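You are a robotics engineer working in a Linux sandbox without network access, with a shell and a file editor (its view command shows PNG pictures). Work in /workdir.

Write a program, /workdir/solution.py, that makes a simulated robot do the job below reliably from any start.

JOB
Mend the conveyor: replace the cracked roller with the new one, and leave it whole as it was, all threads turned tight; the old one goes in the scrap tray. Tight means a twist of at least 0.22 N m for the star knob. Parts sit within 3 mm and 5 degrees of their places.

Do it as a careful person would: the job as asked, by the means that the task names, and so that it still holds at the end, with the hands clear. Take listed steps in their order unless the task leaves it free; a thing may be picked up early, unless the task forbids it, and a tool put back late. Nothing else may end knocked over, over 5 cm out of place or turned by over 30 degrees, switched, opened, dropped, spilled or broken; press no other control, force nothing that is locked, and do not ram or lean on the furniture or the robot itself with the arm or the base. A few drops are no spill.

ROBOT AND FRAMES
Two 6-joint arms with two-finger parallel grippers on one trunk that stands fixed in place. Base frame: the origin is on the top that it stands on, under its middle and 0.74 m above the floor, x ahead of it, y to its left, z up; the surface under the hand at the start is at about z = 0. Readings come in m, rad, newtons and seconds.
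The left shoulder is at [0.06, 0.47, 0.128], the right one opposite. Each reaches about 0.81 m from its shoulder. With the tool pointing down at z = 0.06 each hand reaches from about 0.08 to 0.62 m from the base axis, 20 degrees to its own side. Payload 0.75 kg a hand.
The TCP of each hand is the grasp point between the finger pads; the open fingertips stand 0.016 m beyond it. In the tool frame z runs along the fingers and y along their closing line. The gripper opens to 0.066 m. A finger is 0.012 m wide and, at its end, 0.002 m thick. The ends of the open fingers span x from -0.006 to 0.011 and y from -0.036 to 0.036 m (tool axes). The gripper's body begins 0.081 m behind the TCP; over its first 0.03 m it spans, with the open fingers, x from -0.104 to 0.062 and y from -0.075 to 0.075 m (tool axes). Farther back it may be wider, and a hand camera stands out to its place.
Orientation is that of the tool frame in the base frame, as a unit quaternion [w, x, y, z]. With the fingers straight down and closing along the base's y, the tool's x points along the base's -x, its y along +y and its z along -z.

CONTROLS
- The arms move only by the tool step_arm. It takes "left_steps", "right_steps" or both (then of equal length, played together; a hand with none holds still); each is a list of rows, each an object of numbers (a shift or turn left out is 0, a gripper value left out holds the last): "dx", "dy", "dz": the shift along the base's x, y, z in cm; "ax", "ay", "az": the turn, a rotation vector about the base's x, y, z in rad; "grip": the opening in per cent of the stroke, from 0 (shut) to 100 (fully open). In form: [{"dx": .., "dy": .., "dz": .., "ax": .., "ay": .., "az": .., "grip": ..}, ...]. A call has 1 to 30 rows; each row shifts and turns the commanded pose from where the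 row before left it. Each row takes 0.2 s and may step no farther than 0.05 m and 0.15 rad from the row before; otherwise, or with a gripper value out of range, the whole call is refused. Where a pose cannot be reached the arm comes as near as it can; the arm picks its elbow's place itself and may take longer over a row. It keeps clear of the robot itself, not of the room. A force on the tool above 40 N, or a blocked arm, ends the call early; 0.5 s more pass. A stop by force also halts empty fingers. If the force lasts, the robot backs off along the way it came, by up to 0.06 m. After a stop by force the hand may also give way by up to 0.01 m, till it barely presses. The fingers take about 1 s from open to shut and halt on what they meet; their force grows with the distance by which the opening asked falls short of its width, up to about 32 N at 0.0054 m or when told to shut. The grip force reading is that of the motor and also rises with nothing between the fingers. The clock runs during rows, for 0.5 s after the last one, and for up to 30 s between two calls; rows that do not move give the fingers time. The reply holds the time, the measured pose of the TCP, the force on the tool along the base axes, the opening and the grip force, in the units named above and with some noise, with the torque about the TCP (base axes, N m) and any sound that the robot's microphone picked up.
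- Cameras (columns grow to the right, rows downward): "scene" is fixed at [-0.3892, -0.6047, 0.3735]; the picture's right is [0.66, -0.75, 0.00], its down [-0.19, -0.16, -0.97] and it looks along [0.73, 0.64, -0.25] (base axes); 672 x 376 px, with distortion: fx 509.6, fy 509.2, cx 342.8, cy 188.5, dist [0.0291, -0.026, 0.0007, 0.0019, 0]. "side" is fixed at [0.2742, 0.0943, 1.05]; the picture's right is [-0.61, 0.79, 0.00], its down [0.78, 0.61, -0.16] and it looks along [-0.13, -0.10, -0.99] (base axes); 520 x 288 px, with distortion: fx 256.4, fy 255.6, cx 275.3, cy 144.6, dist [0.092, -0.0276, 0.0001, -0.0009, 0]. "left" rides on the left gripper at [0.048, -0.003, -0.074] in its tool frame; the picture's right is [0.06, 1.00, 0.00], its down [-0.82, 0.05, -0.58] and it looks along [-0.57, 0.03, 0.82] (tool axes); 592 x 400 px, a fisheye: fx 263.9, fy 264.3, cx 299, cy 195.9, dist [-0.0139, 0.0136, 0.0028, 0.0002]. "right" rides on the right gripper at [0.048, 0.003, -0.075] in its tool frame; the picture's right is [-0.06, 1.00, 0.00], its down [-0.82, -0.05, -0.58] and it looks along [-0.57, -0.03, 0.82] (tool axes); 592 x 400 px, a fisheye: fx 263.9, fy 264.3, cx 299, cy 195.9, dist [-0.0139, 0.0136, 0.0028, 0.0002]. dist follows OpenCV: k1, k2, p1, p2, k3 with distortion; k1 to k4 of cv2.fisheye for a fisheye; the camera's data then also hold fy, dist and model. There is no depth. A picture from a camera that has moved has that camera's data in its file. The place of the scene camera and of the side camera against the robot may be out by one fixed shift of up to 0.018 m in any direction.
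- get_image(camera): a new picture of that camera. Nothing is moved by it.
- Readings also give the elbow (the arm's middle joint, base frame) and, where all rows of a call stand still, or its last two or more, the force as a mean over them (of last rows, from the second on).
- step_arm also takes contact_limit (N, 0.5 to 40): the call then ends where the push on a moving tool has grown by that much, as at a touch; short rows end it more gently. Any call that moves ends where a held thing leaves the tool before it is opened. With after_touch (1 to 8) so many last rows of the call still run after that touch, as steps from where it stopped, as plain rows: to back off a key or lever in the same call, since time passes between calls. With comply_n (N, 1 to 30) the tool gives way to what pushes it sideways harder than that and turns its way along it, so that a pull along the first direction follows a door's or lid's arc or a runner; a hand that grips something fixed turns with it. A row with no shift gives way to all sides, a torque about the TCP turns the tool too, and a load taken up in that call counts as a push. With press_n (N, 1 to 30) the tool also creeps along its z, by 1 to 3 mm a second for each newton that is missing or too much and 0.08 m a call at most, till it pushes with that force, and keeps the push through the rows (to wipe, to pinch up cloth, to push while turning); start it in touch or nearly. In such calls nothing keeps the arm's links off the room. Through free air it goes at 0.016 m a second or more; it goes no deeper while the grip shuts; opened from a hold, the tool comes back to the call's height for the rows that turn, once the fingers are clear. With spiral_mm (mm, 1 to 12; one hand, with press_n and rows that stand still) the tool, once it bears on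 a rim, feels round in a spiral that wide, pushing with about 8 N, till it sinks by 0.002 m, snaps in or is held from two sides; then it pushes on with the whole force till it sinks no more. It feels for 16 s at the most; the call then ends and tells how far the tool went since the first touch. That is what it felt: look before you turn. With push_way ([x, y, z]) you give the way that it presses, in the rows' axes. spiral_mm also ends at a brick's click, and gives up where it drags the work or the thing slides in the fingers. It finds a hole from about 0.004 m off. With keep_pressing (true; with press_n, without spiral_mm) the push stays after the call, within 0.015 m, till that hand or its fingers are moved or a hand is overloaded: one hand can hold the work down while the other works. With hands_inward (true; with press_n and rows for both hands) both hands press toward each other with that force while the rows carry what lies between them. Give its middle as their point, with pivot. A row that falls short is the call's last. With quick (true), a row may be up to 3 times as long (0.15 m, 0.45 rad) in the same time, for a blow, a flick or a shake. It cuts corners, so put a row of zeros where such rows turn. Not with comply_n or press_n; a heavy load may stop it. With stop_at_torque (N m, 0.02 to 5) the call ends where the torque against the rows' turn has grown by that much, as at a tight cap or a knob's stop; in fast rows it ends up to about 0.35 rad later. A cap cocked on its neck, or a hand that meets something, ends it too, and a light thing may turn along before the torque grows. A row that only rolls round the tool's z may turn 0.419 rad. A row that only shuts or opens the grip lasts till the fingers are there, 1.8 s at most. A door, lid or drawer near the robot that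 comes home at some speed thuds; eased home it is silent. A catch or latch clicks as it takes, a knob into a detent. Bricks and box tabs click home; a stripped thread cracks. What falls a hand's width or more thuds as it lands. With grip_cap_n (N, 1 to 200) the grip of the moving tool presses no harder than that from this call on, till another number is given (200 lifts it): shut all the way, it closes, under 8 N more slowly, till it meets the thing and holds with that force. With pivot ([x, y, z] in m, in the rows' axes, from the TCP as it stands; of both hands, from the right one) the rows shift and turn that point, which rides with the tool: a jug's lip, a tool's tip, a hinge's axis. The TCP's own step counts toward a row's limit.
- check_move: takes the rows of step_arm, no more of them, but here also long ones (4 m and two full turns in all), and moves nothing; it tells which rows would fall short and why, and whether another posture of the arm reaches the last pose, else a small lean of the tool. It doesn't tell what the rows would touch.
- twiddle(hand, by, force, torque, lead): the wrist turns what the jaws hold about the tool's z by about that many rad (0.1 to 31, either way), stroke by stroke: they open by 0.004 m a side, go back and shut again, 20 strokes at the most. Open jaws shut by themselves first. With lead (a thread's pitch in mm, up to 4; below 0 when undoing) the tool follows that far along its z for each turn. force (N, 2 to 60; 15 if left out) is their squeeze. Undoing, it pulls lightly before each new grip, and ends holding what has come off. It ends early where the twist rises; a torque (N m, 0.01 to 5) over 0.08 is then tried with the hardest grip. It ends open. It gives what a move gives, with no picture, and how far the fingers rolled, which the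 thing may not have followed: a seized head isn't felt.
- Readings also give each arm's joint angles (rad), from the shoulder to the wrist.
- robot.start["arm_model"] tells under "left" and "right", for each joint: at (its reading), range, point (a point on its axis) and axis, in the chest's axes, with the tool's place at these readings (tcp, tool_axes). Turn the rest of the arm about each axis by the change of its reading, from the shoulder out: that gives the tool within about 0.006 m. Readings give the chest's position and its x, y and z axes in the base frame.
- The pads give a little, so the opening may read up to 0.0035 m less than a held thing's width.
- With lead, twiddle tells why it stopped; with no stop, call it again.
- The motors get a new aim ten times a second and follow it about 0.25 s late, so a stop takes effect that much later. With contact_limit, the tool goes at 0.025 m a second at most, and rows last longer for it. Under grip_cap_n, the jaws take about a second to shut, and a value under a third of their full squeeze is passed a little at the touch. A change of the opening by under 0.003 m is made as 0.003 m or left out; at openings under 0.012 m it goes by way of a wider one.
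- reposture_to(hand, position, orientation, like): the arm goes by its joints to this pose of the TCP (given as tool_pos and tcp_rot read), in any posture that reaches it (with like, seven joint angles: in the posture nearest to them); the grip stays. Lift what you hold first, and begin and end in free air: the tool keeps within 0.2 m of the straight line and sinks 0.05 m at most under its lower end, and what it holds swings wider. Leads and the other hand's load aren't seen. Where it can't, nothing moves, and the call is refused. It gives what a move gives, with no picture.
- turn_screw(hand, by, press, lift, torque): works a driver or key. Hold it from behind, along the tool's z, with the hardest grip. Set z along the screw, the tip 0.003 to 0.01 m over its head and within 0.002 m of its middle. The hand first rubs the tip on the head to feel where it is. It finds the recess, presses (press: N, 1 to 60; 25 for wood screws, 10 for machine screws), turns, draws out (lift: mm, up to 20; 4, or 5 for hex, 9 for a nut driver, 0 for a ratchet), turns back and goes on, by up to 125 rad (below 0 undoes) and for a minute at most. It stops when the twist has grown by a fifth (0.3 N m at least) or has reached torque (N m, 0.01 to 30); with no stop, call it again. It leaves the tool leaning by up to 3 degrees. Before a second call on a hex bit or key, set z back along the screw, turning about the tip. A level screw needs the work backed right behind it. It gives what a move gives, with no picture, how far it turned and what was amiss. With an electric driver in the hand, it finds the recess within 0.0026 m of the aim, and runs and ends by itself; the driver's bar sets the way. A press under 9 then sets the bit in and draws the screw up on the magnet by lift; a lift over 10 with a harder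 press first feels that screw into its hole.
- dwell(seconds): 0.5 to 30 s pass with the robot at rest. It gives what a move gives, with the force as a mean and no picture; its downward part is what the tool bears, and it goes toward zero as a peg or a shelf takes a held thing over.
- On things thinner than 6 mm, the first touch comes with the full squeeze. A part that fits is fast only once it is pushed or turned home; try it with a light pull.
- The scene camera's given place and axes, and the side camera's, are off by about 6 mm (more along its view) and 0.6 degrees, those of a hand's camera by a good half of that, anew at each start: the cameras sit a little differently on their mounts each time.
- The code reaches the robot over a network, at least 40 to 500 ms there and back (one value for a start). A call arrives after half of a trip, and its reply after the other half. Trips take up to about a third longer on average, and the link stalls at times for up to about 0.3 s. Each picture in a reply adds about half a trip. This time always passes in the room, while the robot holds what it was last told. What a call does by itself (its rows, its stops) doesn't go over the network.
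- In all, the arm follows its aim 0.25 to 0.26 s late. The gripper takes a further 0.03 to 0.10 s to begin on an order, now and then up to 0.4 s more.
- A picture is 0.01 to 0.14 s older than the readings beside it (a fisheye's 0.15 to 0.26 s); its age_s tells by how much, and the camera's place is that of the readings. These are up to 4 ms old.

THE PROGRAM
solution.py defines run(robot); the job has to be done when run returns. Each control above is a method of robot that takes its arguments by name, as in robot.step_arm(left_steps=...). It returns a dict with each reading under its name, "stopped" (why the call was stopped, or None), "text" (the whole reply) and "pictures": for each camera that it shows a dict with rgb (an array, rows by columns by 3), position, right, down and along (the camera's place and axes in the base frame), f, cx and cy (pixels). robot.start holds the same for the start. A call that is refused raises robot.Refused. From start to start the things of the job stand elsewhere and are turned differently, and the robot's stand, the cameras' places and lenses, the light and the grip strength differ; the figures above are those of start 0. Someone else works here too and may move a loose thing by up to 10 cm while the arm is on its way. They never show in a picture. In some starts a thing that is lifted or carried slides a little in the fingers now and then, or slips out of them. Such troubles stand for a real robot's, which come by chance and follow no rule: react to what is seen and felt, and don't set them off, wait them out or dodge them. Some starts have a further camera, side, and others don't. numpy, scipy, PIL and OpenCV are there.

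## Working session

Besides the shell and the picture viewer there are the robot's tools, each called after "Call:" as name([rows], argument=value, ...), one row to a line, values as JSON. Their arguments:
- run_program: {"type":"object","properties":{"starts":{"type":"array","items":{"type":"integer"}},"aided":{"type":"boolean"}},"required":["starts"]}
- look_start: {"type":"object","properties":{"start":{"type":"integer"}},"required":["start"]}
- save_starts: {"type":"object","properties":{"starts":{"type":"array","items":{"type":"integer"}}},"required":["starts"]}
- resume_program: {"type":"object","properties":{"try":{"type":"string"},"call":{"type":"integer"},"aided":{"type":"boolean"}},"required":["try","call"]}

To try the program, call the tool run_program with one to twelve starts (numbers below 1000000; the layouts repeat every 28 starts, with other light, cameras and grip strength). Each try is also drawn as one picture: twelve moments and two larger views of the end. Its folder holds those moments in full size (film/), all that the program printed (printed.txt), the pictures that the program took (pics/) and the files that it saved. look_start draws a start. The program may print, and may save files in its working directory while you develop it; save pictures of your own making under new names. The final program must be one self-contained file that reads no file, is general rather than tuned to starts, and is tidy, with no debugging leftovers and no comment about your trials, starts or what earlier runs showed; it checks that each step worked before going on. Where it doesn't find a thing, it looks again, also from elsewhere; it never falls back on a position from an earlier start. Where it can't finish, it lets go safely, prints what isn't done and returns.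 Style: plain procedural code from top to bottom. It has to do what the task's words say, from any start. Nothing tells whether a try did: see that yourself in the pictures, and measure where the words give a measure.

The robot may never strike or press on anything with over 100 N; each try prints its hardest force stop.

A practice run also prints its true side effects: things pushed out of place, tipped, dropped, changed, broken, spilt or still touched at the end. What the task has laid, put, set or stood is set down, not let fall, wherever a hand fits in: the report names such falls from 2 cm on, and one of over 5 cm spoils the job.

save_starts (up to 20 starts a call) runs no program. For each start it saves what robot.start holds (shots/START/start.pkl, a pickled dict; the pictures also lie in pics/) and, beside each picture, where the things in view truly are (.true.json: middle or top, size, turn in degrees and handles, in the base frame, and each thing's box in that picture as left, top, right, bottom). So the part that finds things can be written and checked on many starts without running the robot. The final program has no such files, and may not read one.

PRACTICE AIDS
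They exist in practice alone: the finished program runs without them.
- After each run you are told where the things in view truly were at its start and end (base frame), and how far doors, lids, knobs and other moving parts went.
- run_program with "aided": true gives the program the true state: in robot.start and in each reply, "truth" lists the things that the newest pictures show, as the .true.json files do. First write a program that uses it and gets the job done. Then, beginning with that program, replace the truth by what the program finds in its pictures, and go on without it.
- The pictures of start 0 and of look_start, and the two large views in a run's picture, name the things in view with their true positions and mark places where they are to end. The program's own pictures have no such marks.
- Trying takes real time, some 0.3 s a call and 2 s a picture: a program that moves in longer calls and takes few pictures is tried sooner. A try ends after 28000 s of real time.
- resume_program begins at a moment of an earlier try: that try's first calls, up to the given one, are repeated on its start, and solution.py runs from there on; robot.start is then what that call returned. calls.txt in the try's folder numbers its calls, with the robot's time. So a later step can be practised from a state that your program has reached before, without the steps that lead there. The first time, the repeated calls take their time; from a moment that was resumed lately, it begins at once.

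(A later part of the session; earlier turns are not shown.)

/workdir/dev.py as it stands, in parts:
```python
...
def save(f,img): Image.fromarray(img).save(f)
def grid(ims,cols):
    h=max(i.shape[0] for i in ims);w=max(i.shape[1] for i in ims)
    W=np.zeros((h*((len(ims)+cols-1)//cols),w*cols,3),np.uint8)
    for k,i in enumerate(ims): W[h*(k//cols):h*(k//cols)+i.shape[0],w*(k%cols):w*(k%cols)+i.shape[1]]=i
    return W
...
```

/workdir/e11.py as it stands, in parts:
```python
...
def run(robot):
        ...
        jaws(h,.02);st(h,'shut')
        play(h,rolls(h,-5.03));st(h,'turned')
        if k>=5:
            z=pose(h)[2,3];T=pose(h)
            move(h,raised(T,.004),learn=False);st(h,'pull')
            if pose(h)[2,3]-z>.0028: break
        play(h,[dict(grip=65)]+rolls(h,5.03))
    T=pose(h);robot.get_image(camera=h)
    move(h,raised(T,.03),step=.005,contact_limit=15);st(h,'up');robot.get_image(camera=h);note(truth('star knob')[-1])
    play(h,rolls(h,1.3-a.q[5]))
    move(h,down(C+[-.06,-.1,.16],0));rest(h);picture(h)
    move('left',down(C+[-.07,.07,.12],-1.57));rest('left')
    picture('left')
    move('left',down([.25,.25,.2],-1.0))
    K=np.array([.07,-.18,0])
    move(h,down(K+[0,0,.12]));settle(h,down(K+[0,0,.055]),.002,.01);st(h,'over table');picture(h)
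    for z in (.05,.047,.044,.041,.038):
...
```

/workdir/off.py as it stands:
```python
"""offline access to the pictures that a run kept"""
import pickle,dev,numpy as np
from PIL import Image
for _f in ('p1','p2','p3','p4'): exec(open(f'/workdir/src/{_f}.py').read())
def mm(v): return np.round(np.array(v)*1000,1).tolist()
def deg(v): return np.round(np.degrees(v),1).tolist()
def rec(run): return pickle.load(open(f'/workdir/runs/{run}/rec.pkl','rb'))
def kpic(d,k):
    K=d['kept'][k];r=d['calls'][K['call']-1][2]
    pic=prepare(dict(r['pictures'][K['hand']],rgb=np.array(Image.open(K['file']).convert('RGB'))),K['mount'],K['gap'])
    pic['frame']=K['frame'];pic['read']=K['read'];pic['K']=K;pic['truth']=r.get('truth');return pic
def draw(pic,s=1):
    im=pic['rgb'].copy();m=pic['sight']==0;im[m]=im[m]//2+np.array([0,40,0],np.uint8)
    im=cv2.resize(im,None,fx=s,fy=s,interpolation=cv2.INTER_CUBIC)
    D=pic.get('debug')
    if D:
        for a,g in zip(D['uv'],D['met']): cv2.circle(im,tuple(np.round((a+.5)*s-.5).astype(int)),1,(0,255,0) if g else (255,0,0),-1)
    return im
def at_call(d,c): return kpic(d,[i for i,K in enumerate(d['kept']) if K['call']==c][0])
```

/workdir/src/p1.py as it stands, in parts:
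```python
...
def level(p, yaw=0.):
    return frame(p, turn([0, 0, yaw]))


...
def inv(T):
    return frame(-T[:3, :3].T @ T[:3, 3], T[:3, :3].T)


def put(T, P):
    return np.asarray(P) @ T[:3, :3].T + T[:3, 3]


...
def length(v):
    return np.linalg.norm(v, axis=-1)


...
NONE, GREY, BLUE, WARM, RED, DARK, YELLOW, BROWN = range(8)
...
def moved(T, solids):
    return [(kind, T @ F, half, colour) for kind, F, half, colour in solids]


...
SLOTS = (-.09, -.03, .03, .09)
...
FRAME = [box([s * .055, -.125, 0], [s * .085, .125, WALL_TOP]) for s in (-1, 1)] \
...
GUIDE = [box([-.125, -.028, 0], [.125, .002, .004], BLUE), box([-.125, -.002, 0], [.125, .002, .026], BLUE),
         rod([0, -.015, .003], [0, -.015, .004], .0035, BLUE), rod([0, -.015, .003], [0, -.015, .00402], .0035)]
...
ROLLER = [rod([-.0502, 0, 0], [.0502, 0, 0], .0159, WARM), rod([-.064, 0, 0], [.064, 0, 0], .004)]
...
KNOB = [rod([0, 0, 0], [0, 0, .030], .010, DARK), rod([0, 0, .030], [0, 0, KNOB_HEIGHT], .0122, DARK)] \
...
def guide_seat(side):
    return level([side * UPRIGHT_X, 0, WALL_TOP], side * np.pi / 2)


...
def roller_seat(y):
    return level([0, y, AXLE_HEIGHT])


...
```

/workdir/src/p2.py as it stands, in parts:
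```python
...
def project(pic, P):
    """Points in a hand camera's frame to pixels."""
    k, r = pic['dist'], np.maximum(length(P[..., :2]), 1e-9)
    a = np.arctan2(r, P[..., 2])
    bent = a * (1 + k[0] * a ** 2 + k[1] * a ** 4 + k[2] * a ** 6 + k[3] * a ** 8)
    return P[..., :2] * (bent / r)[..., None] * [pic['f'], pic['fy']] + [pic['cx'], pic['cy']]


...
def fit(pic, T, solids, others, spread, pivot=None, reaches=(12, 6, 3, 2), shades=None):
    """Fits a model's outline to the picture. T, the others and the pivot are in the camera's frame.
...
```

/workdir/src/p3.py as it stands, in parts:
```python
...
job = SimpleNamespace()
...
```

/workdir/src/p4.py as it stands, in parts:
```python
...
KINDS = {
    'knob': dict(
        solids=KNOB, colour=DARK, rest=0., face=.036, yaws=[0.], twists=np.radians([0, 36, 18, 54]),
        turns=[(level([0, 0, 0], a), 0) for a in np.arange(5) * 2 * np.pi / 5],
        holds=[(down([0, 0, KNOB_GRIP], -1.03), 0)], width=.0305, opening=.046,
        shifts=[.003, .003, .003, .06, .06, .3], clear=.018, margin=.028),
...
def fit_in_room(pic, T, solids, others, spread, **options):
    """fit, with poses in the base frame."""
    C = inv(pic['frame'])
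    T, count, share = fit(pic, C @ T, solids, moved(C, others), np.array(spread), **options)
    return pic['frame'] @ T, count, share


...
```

View /workdir/runs/019_start28/film.png

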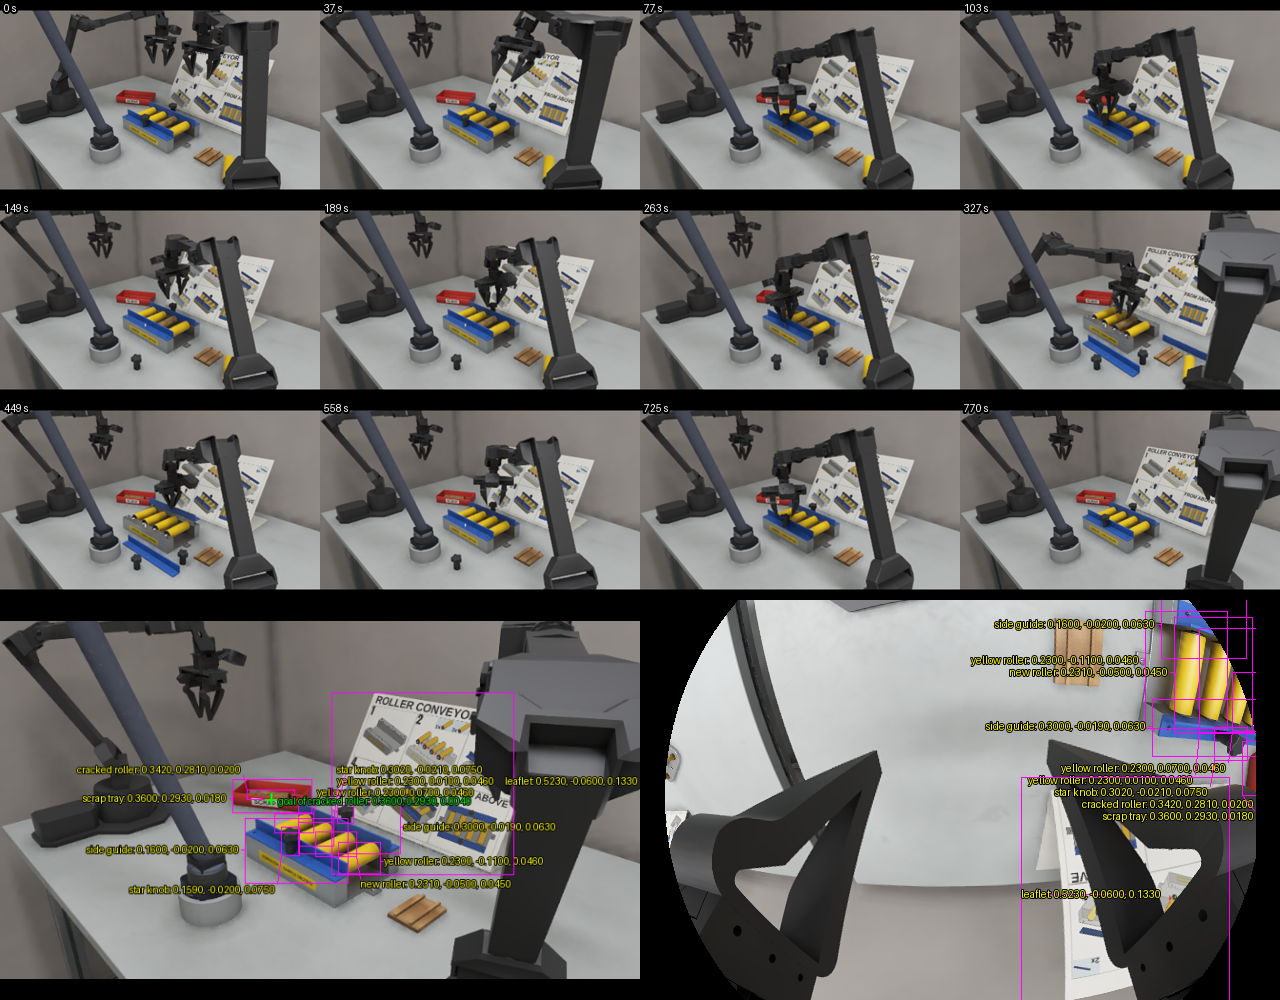

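```bash
cd /workdir && echo 41; awk '$1>=266 && $1<=300' runs/019_start41/o.txt | cut -c1-160; echo 28; awk '$1>=170 && $1<=202' runs/019_start28/o.txt | cut -c1-160| grep -v -E "lower|settle"; echo 40;  awk '$1>=165 && $1<=196' runs/019_start40/o.txt | cut -c1-160
```

```text
41
266 519.7 locate right 221 0.96 [2.3, 0.5, 1.2] [0.5, 0.9, -0.5] at [56.7, 14.7, 132.6] roll -0.6
266 519.7 check far guide 0.87 [0.6, -0.1, 2.2] [-0.4, -0.3, -0.1]
266 519.7 ===== put_in near guide
266 519.7 choose 1 of 2 room 4.4 stretch 394.4 lean [0.0, 0.0]
267 521.8 travel right room 36.6 [[340.6, -4.5, 133.0], [164.9, -103.0, 114.0]]
269 524.6 locate right 208 0.89 [0.3, 1.7, -0.4] [0.3, 1.3, -1.3] at [-120.2, -83.6, 113.4] roll -0.3
269 524.6 look near guide 1.0 [-1.3, 1.2, -1.5] [0.1, -0.1, -0.9] True
270 527.1 choose 1 of 2 room 5.3 stretch 393.5 lean [0.0, 0.0]
271 528.3 travel right room 21.9 [[162.6, -102.8, 113.5], [163.8, -101.8, 72.5]]
273 529.8 look near guide 1.0 [-0.3, -0.5, 1.4] [0.3, -0.2, 0.1] False
273 529.8 choose 1 of 2 room 5.7 stretch 393.2 lean [0.0, 0.0]
274 532.4   settle [0.1, -0.5, 0.6] [-0.2, 0.0, 0.1] 1
277 537.7   settle [0.2, 0.2, 1.0] [-0.1, -0.1, 0.4] 2
278 539.2 grasped near guide 3.2 32.1
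279 541.6 STOP stopped in row 6 (right hand): the held thing left the tool; the commanded pose is now the measured one [ 0.4  0.  -3.5] -0.03
280 542.8 TROUBLE the near guide has left the fingers
280 542.8 ===== put_in near guide
283 548.2 choose 4 of 9 room 107.5 stretch 440.1 lean [0.0, 0.0]
284 549.3 travel right room 35.6 [[162.1, -103.4, 103.0], [163.4, -115.3, 170.0]]
286 552.9 spot near guide 0.93 1.0 [162.3, -114.9, -0.4] -91.3
286 552.9 choose 1 of 2 room 6.5 stretch 392.5 lean [0.0, 0.0]
287 555.3 travel right room 47.0 [[163.8, -115.7, 172.0], [162.6, -102.9, 114.0]]
289 558.9 locate right 210 0.91 [0.1, 1.7, -0.9] [0.3, 1.2, -1.3] at [-121.4, -83.3, 111.8] roll -0.3
289 558.9 look near guide 1.0 [0.6, -0.5, -1.2] [0.2, -0.3, 0.1] True
290 561.5 choose 1 of 2 room 6.0 stretch 392.0 lean [0.0, 0.0]
291 562.6 travel right room 23.0 [[161.8, -102.6, 111.1], [163.1, -103.4, 72.8]]
293 564.2 look near guide 1.0 [-0.5, -0.1, 0.3] [0.2, -0.2, 0.2] False
293 564.2 choose 1 of 2 room 6.6 stretch 391.9 lean [0.0, 0.0]
294 566.7   settle [0.2, -0.3, -0.7] [-0.1, -0.1, 0.1] 1
295 569.0   settle [-0.2, -0.1, -0.2] [0.1, 0.0, 0.1] 0
296 570.3 grasped near guide 3.2 31.6
297 572.4 choose 0 of 1 room 0.0 stretch 512.7 lean [0.0, -0.1]
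298 573.6 travel right room 19.9 [[163.0, -102.7, 105.0], [226.7, -7.2, 120.2]]
28
170 315.3 ===== scrap cracked roller
171 316.2 travel right room 34.7 [[302.8, -284.4, 76.5], [250.0, -380.0, 240.0]]
173 320.9 choose 0 of 378 room 14.5 stretch 568.2 lean [0.0, 0.0]
174 322.3 travel left room 26.6 [[246.4, 377.5, 245.5], [234.2, -53.6, 99.0]]
177 327.1 locate left 250 0.91 [0.4, -5.8, 2.6] [-2.5, 1.2, 1.2] at [-0.3, -29.8, 98.4] roll -1.2
177 327.1 choose 0 of 378 room 14.5 stretch 566.8 lean [0.0, 0.0]
185 338.7 grasped cracked roller 30.1 30.6
186 340.8 choose 1 of 2 room 100.3 stretch 465.5 lean [0.0, 0.0]
187 341.7 travel left room 17.0 [[233.7, -54.5, 90.0], [311.3, 151.6, 160.0]]
191 347.4 locate left 100 0.93 [2.2, -7.3, 2.5] [-2.4, 1.0, 1.5] at [78.4, 173.1, 158.0] roll 0.1
191 347.4 look scrap tray 0.68 [-2.5, 2.0, -4.1] [0.3, 0.3, 0.5] True
191 347.4 choose 0 of 18 room 3.6 stretch 364.6 lean [0.1, -0.2]
192 349.0 travel left room 46.4 [[312.8, 148.9, 157.0], [370.2, 290.6, 85.4]]
195 355.8 held cracked roller 74 1.0 [-0.2, -0.9, -0.6] [-0.0, 0.3, 0.2] is [-0.9, -0.0, 4.0]
196 355.8 look scrap tray 1.0 [-6.5, -3.4, 4.2] [0.1, 0.4, -0.7] False
196 355.8 choose 0 of 18 room 3.0 stretch 362.4 lean [-0.0, 0.0]
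201 363.3 laid cracked roller 1.7
40
165 290.5 ===== scrap cracked roller
166 291.3 travel right room 22.1 [[128.1, -137.4, 75.7], [250.0, -380.0, 240.0]]
169 298.0 choose 374 of 378 room -0.1 stretch 566.6 lean [23.1, -24.8]
170 299.2 travel left room 26.0 [[247.2, 382.0, 241.7], [284.4, -134.3, 105.0]]
172 305.1 locate left 231 0.97 [0.6, -0.6, -1.7] [0.5, 2.0, 0.5] at [-41.1, -5.9, 91.9] roll 1.5
172 305.1 choose 374 of 378 room -0.1 stretch 563.3 lean [23.1, -24.8]
175 309.0   settle [0.9, -0.7, 3.6] [-0.6, 0.0, 0.1] 2
179 314.4   settle [3.6, 3.1, -3.1] [0.6, 0.1, 0.5] 2
179 314.4 TROUBLE the fingers do not get round the cracked roller
179 314.4 ===== scrap cracked roller
182 318.5 choose 374 of 378 room -0.1 stretch 563.3 lean [23.1, -24.8]
183 319.6 travel left room 26.0 [[278.8, -135.2, 105.0], [284.4, -134.3, 105.0]]
187 322.9 locate left 220 0.98 [1.3, -0.8, -2.4] [0.4, 1.8, 0.5] at [-40.0, -8.6, 88.7] roll 1.5
187 322.9 choose 374 of 378 room -0.1 stretch 563.5 lean [23.1, -24.8]
189 325.8   settle [-0.1, -0.4, 1.2] [-0.2, -0.2, 0.0] 2
193 331.3   settle [1.6, 2.1, -3.9] [0.3, 0.3, 0.3] 2
194 332.3 grasped cracked roller 30.7 31.9
195 334.4 choose 0 of 2 room 86.2 stretch 569.9 lean [0.0, 0.0]
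196 335.2 travel left room 21.6 [[303.1, -150.4, 105.0], [314.9, 10.8, 160.0]]
```

```bash
cd /workdir && echo 35; awk '$1>=345 && $1<=428' runs/019_start35/o.txt | cut -c1-130 | cut -d' ' -f1,3-; cat > tr.py <<'E'
import pickle,sys,numpy as np
d=pickle.load(open(f'runs/{sys.argv[1]}/rec.pkl','rb'));last=None
for k in range(int(sys.argv[3]),int(sys.argv[4])+1):
    n,kw,r,f=d['calls'][k-1]
    if isinstance(r,str): continue
    t=[(x.get('centre'),x['yaw'],x.get('tilt')) for x in r.get('truth',[]) if x['name']==sys.argv[2]]
    if t and t!=last: print(k,n[:4],t);last=t
E
python3 tr.py 019_start41 'side guide' 270 300
```

```text
35
345 choose 2 of 5 room 27.5 stretch 336.3 lean [0.0, 0.0]
346 travel left room 33.3 [[-80.4, 191.1, 126.4], [-81.4, 190.8, 91.0]]
348 look far knob 0.82 [0.1, 0.6, -1.0] [0.1, -0.2, 71.7] False
348 choose 1 of 5 room 27.9 stretch 335.4 lean [0.0, 0.0]
350   settle [0.3, -1.2, -0.4] [-0.1, 0.1, -0.1] 2
352   settle [0.4, -0.5, -0.6] [-0.1, 0.2, -0.0] 1
353 grasped far knob 29.9 30.0
355 travel left room 18.6 [[-82.0, 190.0, 135.0], [251.5, 83.2, 144.8]]
359 locate left 375 0.93 [-1.8, 0.8, 2.6] [-1.1, 0.9, 0.5] at [76.6, 0.8, 143.3] roll -2.7
359 held far knob 29 0.63 [-1.3, 1.2, 0.6] [0.8, -0.3, -73.1] is [-0.7, 0.8, 47.2]
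360   settle [1.4, -0.7, -0.1] [-0.2, -0.1, -0.3] 1
361 locate left 447 0.88 [-1.9, 0.3, 3.6] [-1.4, 0.6, 0.6] at [70.6, -1.1, 126.4] roll -1.4
361 held far knob 38 0.73 [0.2, -0.2, -0.6] [0.7, 0.1, -69.7] is [-0.6, 0.6, 46.6]
366   settle [-0.2, -0.3, 0.3] [0.2, 0.0, -0.1] 4
367   lower 13.7 [-1.7, 1.6, 13.8] [ 0.3 -0.8  1.4]
368   lower 9.7 [0.3, 0.7, 11.4] [-1.   2.1  0.6]
369   lower 5.7 [-0.3, 0.3, 6.6] [ 1.  -0.2  3.3]
370   lower 1.7 [0.5, 0.5, 5.6] [0.3 3.1 9.4]
370 home far knob 5.6 [0.6, 0.4, 5.6]
371   settle [0.0, -0.9, 0.9] [-0.2, 0.0, -0.1] 0
372 locate left 361 0.88 [-2.2, -0.1, 3.4] [-1.4, 0.7, 0.7] at [71.2, -0.2, 123.7] roll -0.2
372 held far knob 37 0.79 [0.5, -0.6, -0.2] [1.8, 1.6, -71.8] is [-0.1, -0.0, 46.4]
377   settle [0.1, 0.6, -0.6] [0.2, 0.0, -0.0] 4
378   lower 14.6 [-0.2, -0.5, 14.7] [0.7 0.  2.5]
379   lower 10.6 [0.0, -0.8, 10.2] [ 0.2 -0.5  1.1]
380   lower 6.6 [0.3, -0.6, 6.9] [-0.2  0.   2.3]
381   lower 2.6 [0.8, -0.0, 6.2] [-1.4  3.4  9. ]
381 home far knob 6.2 [0.9, -0.0, 6.2]
382   settle [1.1, -0.1, -0.6] [-0.1, -0.0, -0.1] 0
383 locate left 315 0.88 [-2.2, -0.8, 3.3] [-1.1, 0.9, 0.5] at [71.4, -0.2, 125.1] roll 1.1
383 held far knob 27 0.57 [0.7, 0.1, -1.4] [1.6, 3.7, -13.3] is [0.6, 0.1, 45.0]
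385   settle [0.4, -0.3, 0.2] [-0.1, -0.0, 0.0] 2
386   lower 13.8 [-0.1, 0.6, 14.0] [0.3 0.3 2.1]
387   lower 9.8 [0.2, -0.1, 10.3] [ 0.4 -0.1  1.4]
388   lower 5.8 [0.3, 0.3, 7.0] [-0.8  2.  10.1]
389   lower 1.8 [0.3, 0.2, 3.1] [ 0.1 -0.5  7.8]
390   lower -2.2 [0.4, -0.2, 3.1] [-2.8  8.2 15. ]
390 home far knob 3.1 [2.3, -0.5, 3.1]
392   settle [-1.3, 1.1, -1.1] [0.3, 0.4, -0.3] 1
393 locate left 264 0.81 [-2.2, -0.5, 3.9] [-1.1, 0.8, 0.5] at [71.2, 2.3, 124.8] roll 1.3
393 held far knob 31 0.66 [-0.1, -1.4, 0.7] [-2.4, 1.7, -60.6] is [0.5, -1.4, 45.6]
398   settle [0.2, -0.4, -1.3] [0.1, -0.0, -0.0] 4
399   lower 15.3 [1.0, -0.1, 19.0] [-0.4  2.6  9.7]
400   lower 11.3 [5.5, -0.9, 17.3] [ 1.7  0.7 14.6]
401   lower 7.3 [7.7, -1.7, 16.4] [ 3.1 -0.1 15.5]
401 home far knob 16.4 [6.9, -2.5, 16.4]
403   settle [-1.2, -0.2, 0.0] [0.1, 0.2, 0.0] 1
404 locate left 224 0.73 [-1.2, 0.1, 4.0] [-0.8, 0.9, 0.9] at [74.9, 3.5, 124.0] roll 2.4
404 held far knob 25 0.6 [-7.0, 0.2, -0.1] [4.0, -3.4, -69.6] is [-6.5, -1.2, 45.5]
410   settle [0.1, 0.5, -0.4] [0.4, 0.2, 0.2] 4
411   lower 14.4 [-1.2, 1.9, 11.5] [-0.2 -0.9  1.4]
412   lower 10.4 [-0.8, -0.3, 8.6] [-1.5  2.7 -0.6]
413   lower 6.4 [-1.0, -1.5, 8.0] [ 1.6 -2.3 10.6]
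414   lower 2.4 [-1.0, -1.2, 7.9] [-0.3 -0.4 14.6]
414 home far knob 7.9 [-0.8, 0.2, 7.9]
417   settle [0.8, 0.8, 0.2] [-0.1, 0.0, -0.0] 2
418 locate left 401 0.96 [-1.4, 0.8, 2.9] [-1.1, 1.0, 0.7] at [72.5, -2.9, 122.8] roll -2.6
418 held far knob 32 0.76 [-2.6, 0.2, 0.4] [-0.0, -3.2, -3.2] is [-9.1, -1.0, 45.9]
421   settle [-0.3, 0.2, 0.0] [-0.1, -0.0, 0.2] 3
422   lower 14.0 [-0.6, 1.3, 10.4] [ 0.6 -0.1  0.6]
423   lower 10.0 [0.6, -0.9, 9.6] [-0.6  2.8  0.2]
424   lower 6.0 [-0.9, 0.8, 5.4] [ 1.5 -4.1 -0.5]
425   lower 2.0 [0.6, 0.6, 4.4] [-3.3  5.3  5. ]
426   lower -2.0 [0.3, 1.4, 0.7] [-3.   6.5  8.2]
426 home far knob 0.7 [0.2, -0.5, 0.7]
427 STOP stopped in row 7 (left hand): the torque grew by the amount asked; the commanded pose is now the measured one [ 0.2
428 turned 1.1 rise 6.0 [-7.5, -1.2, 55.8] gap 25.5 twist 0.0 lag 2.7 [-2.6  5.5 -0.2]
270 step [([0.35, -0.02, 0.063], -90.0, 0), ([0.149, -0.115, 0.013], 89.0, 0)]
279 step [([0.35, -0.02, 0.063], -90.0, 0), ([0.148, -0.116, 0.013], 89.0, 0)]
296 step [([0.35, -0.02, 0.063], -90.0, 0), ([0.149, -0.116, 0.013], 89.0, 0)]
297 step [([0.35, -0.02, 0.063], -90.0, 0), ([0.148, -0.117, 0.033], 89.0, 0)]
298 repo [([0.35, -0.02, 0.063], -90.0, 0), ([0.148, -0.116, 0.033], 89.0, 1)]
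299 step [([0.35, -0.02, 0.063], -90.0, 0), ([0.147, -0.116, 0.089], 89.0, 1)]
300 step [([0.35, -0.02, 0.063], -90.0, 0), ([0.213, -0.021, 0.103], 90.0, 1)]
```

```bash
cd /workdir && cat > t14.py <<'E'
exec(open('off.py').read())
def note(*a): pass
import re
ims=[]
def show(run,call,held):
    d=rec(run);pic=at_call(d,call);K=pic['K']
    if held:
        T0=inv(K['mount'])@inv(KINDS['knob']['holds'][0][0]);sp=np.array([.003,.001,.003,.01,.01,.3])
    else:
        t=min([x for x in pic['truth'] if x['name']=='star knob'],key=lambda x:length(x['centre']-K['read'][:3,3]))
        T0=inv(pic['frame'])@level(np.r_[t['centre'][:2],t['centre'][2]-.021],np.radians(t['yaw']));sp=np.array([.005,.005,.005,.01,.01,.3]);print(t)
    best=max([fit(pic,T0@level([0,0,0],a),KNOB,[],sp,None,(16,8,4,2,2)) for a in np.radians([0,18,36,54])],key=lambda f:f[1])
    T,c,s=fit(pic,best[0],KNOB,[],sp,None,(2,2))
    print(run,call,c,s,mm((K['mount']@T)[:3,3]))
    uv=project(pic,put(T,[0,0,.03]));S=5
    pic['rgb']=dev.gam(pic['rgb'],.55);pic['sight']=pic['sight']*0+255
    im=draw(pic,S);x,y=np.round(uv*S).astype(int);ims.append(im[max(y-260,0):y+220,x-240:x+240])
show('019_start35',361,1);show('019_start35',383,1);show('019_start41',348 if 0 else [K['call'] for K in rec('019_start41')['kept'] if K['call']<350][-1],1)
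show('019_start28',395,1);show('019_start28',450,0);show('019_start28',384,0)
dev.save('v/m.png',dev.grid(ims,3))
E
python3 t14.py
```

```text
019_start35 361 36 0.8181818181818182 [-0.6, 0.7, 47.2]
019_start35 383 23 0.5227272727272727 [0.2, 0.3, 45.8]
019_start41 343 39 0.8666666666666667 [-0.4, 1.0, 46.9]
019_start28 395 33 0.825 [-0.7, 0.9, 47.0]
{'name': 'star knob', 'centre': [0.159, -0.02, 0.075], 'size': [0.032, 0.032, 0.042], 'yaw': -14.0, 'tilt': 0, 'foot_top_z': [0.054, 0.096]}
019_start28 450 47 0.9038461538461539 [1.2, 1.3, 90.4]
{'name': 'star knob', 'centre': [0.03, -0.131, 0.021], 'size': [0.032, 0.032, 0.042], 'yaw': 1.0, 'tilt': 0, 'foot_top_z': [0.0, 0.042]}
019_start28 384 52 1.0 [0.8, 0.5, 92.3]
```

View /workdir/v/m.png

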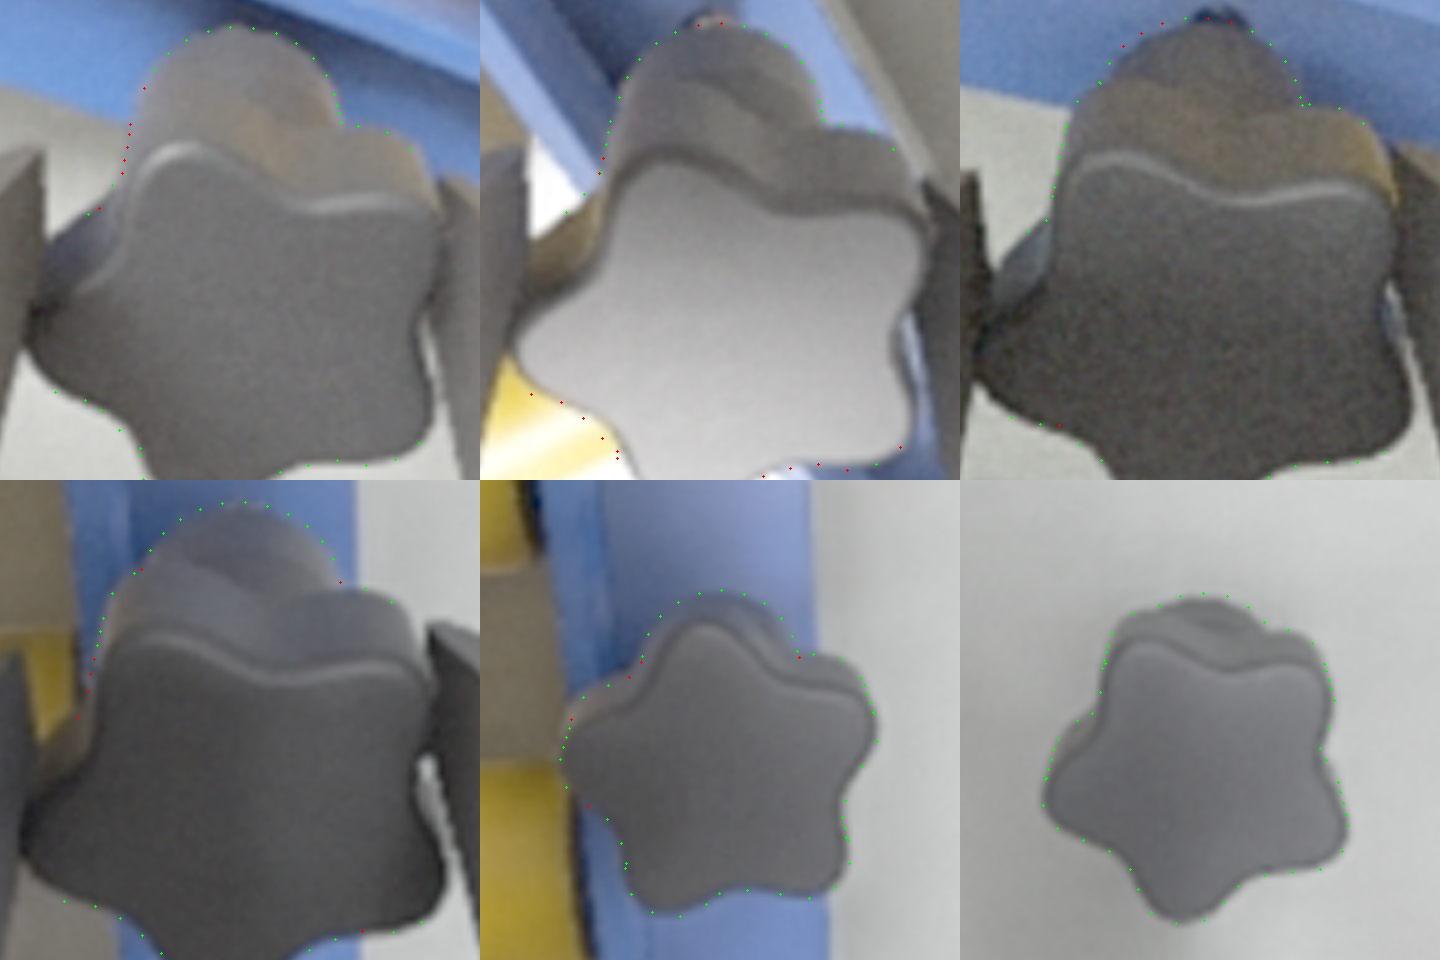

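```bash
cd /workdir && awk '$1>=338 && $1<=384' runs/019_start41/o.txt | cut -c1-130 | cut -d' ' -f1,3- | grep -v -E "lower (1[0-9]|9)|choose"; cat > t15.py <<'E'
exec(open('off.py').read())
def note(*a): pass
import re,sys
ims=[]
def show(run,call,side):
    d=rec(run);pic=at_call(d,call);K=pic['K']
    L=[l for l in open(f'runs/{run}/o.txt') if ' error ' in l][0]
    v=eval(re.findall(r'\[[^\]]*\]',L)[2]);job.conveyor=level(np.array(v)/1000,np.radians(float(L.split()[-1])))
    C=job.conveyor
    sol=FRAME+[s for k in(-1,1) for s in moved(guide_seat(k),GUIDE)]+[s for y in SLOTS for s in moved(roller_seat(y),ROLLER)]
    oth=moved(pic['frame']@inv(K['mount'])@inv(KINDS['knob']['holds'][0][0]),KNOB) if K['gap']<.04 else []
    T,c,s=fit_in_room(pic,C,sol,oth,[.004]*3+[.015]*3,pivot=inv(K['mount'])[:3,3],shades=[BLUE,WARM])
    S=5;pic['rgb']=dev.gam(pic['rgb'],.7);pic['sight']=pic['sight']*0+255
    im=draw(pic,S);a=np.linspace(0,6.28,30);M=inv(pic['frame'])@T
    for z in(.054,.066):
        for p in project(pic,put(M,np.c_[side*.072+.003*np.cos(a),.003*np.sin(a),z+0*a])): cv2.circle(im,tuple(np.round((p+.5)*S-.5).astype(int)),1,(255,0,255),-1)
    x,y=np.round(project(pic,put(M,[side*.072,0,.06]))*S).astype(int);ims.append(im[max(y-170,0):y+170,x-240:x+240]);print(run,call,c,s)
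for run,side,rng in(('019_start41',1,(323,345)),('019_start35',-1,(329,331)),('019_start35',1,(355,360)),('019_start28',-1,(391,394)),('019_start40',1,(281,283))):
    for K in rec(run)['kept']:
        if rng[0]<=K['call']<=rng[1] and K['read'][2,3]>.11 and len(ims)<9:
            if run=='019_start41' and K['call']<326: show(run,K['call'],-1)
            elif run!='019_start41' or K['call']>338: show(run,K['call'],side)
dev.save('v/m.png',dev.grid(ims,3))
E
python3 t15.py
```

```text
341 locate right 327 0.89 [2.1, 0.2, -0.4] [0.8, 1.3, -0.4] at [74.7, -2.4, 140.8] roll -0.6
341 held far knob 38 0.88 [-0.8, 1.2, 0.2] [0.1, -1.4, -71.7] is [-0.6, 1.5, 46.4]
342   settle [-1.0, 0.6, 1.4] [-0.0, 0.0, 0.1] 1
343 locate right 388 0.88 [2.6, -0.3, 0.2] [0.8, 1.0, -0.6] at [74.0, -1.8, 123.8] roll 0.7
343 held far knob 37 0.86 [-0.4, -0.2, 0.5] [0.3, -0.3, -0.6] is [-1.1, 1.2, 46.9]
346   settle [0.3, -0.1, 0.1] [-0.1, -0.0, 0.2] 3
349   lower 5.9 [0.1, -0.0, 6.4] [5.7 9.3 0.7]
350   lower 1.9 [-0.0, 0.2, 5.5] [-2.8 -3.8  5.7]
350 home far knob 5.5 [0.0, 0.5, 5.5]
352   settle [0.8, 0.2, 1.1] [-0.1, -0.2, 0.1] 1
353 locate right 399 0.89 [2.5, -0.4, 0.4] [0.8, 0.8, -0.7] at [71.4, -1.1, 124.2] roll 0.7
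353 held far knob 40 0.93 [0.1, 0.0, 0.1] [-0.0, 0.3, 0.1] is [-0.9, 1.3, 47.0]
354   settle [-0.1, -0.1, 0.6] [-0.0, -0.1, -0.1] 1
357   lower 5.4 [0.3, -0.6, 6.1] [2.8 4.6 1.7]
358   lower 1.4 [0.1, 0.3, 5.1] [0.5 0.3 8.7]
358 home far knob 5.1 [0.1, 0.4, 5.1]
360   settle [0.2, 0.4, 1.2] [0.3, -0.1, -0.2] 1
361 locate right 377 0.85 [2.5, -0.3, 0.6] [0.8, 0.9, -0.7] at [73.4, -1.2, 124.2] roll 0.7
361 held far knob 36 0.86 [-1.5, -0.0, 0.4] [0.1, -2.1, -2.1] is [-2.4, 1.2, 47.4]
365   settle [-0.0, -0.3, 0.4] [0.0, 0.0, 0.0] 4
368   lower 5.6 [0.7, 0.5, 6.7] [4.7 8.3 2.4]
369   lower 1.6 [0.6, 0.3, 6.8] [4.6 7.4 5. ]
370   lower -2.4 [1.2, 0.5, 6.5] [-3.2 -5.7 13.7]
370 home far knob 6.5 [3.1, 1.2, 6.6]
372   settle [0.0, 1.0, -0.3] [0.3, -0.4, 0.2] 1
373 locate right 416 0.91 [2.4, -0.4, 0.6] [0.8, 0.9, -0.6] at [70.7, -1.9, 126.0] roll 0.7
373 held far knob 39 1.0 [0.6, -0.3, -0.2] [0.3, 1.0, 0.4] is [-1.8, 0.9, 47.2]
378   settle [-0.2, -0.5, 3.2] [0.2, -0.1, -0.1] 4
380   lower 6.8 [-0.2, -0.3, 3.6] [-2.2 -1.8  0.4]
381   lower 2.8 [-0.3, -0.4, 1.8] [ 3.9  5.8 -0.8]
382   lower -1.2 [-0.5, -0.6, 1.9] [2.8 6.3 2.9]
383   lower -5.2 [-0.6, -0.6, 1.9] [-1.5 -1.8 15.3]
383 home far knob 1.9 [-1.8, -0.3, 1.9]
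384 turned 2.08 rise 5.9 [-0.1, 2.6, 54.6] gap 29.7 twist 0.05 lag 13.0 [ 3.2  5.5 10.6]
019_start41 324 425 0.8985200845665962
019_start41 341 327 0.8837837837837837
019_start41 343 389 0.884090909090909
019_start35 330 433 0.9096638655462185
019_start35 359 374 0.935
019_start28 393 389 0.9152941176470588
019_start40 282 494 0.7588325652841782
```

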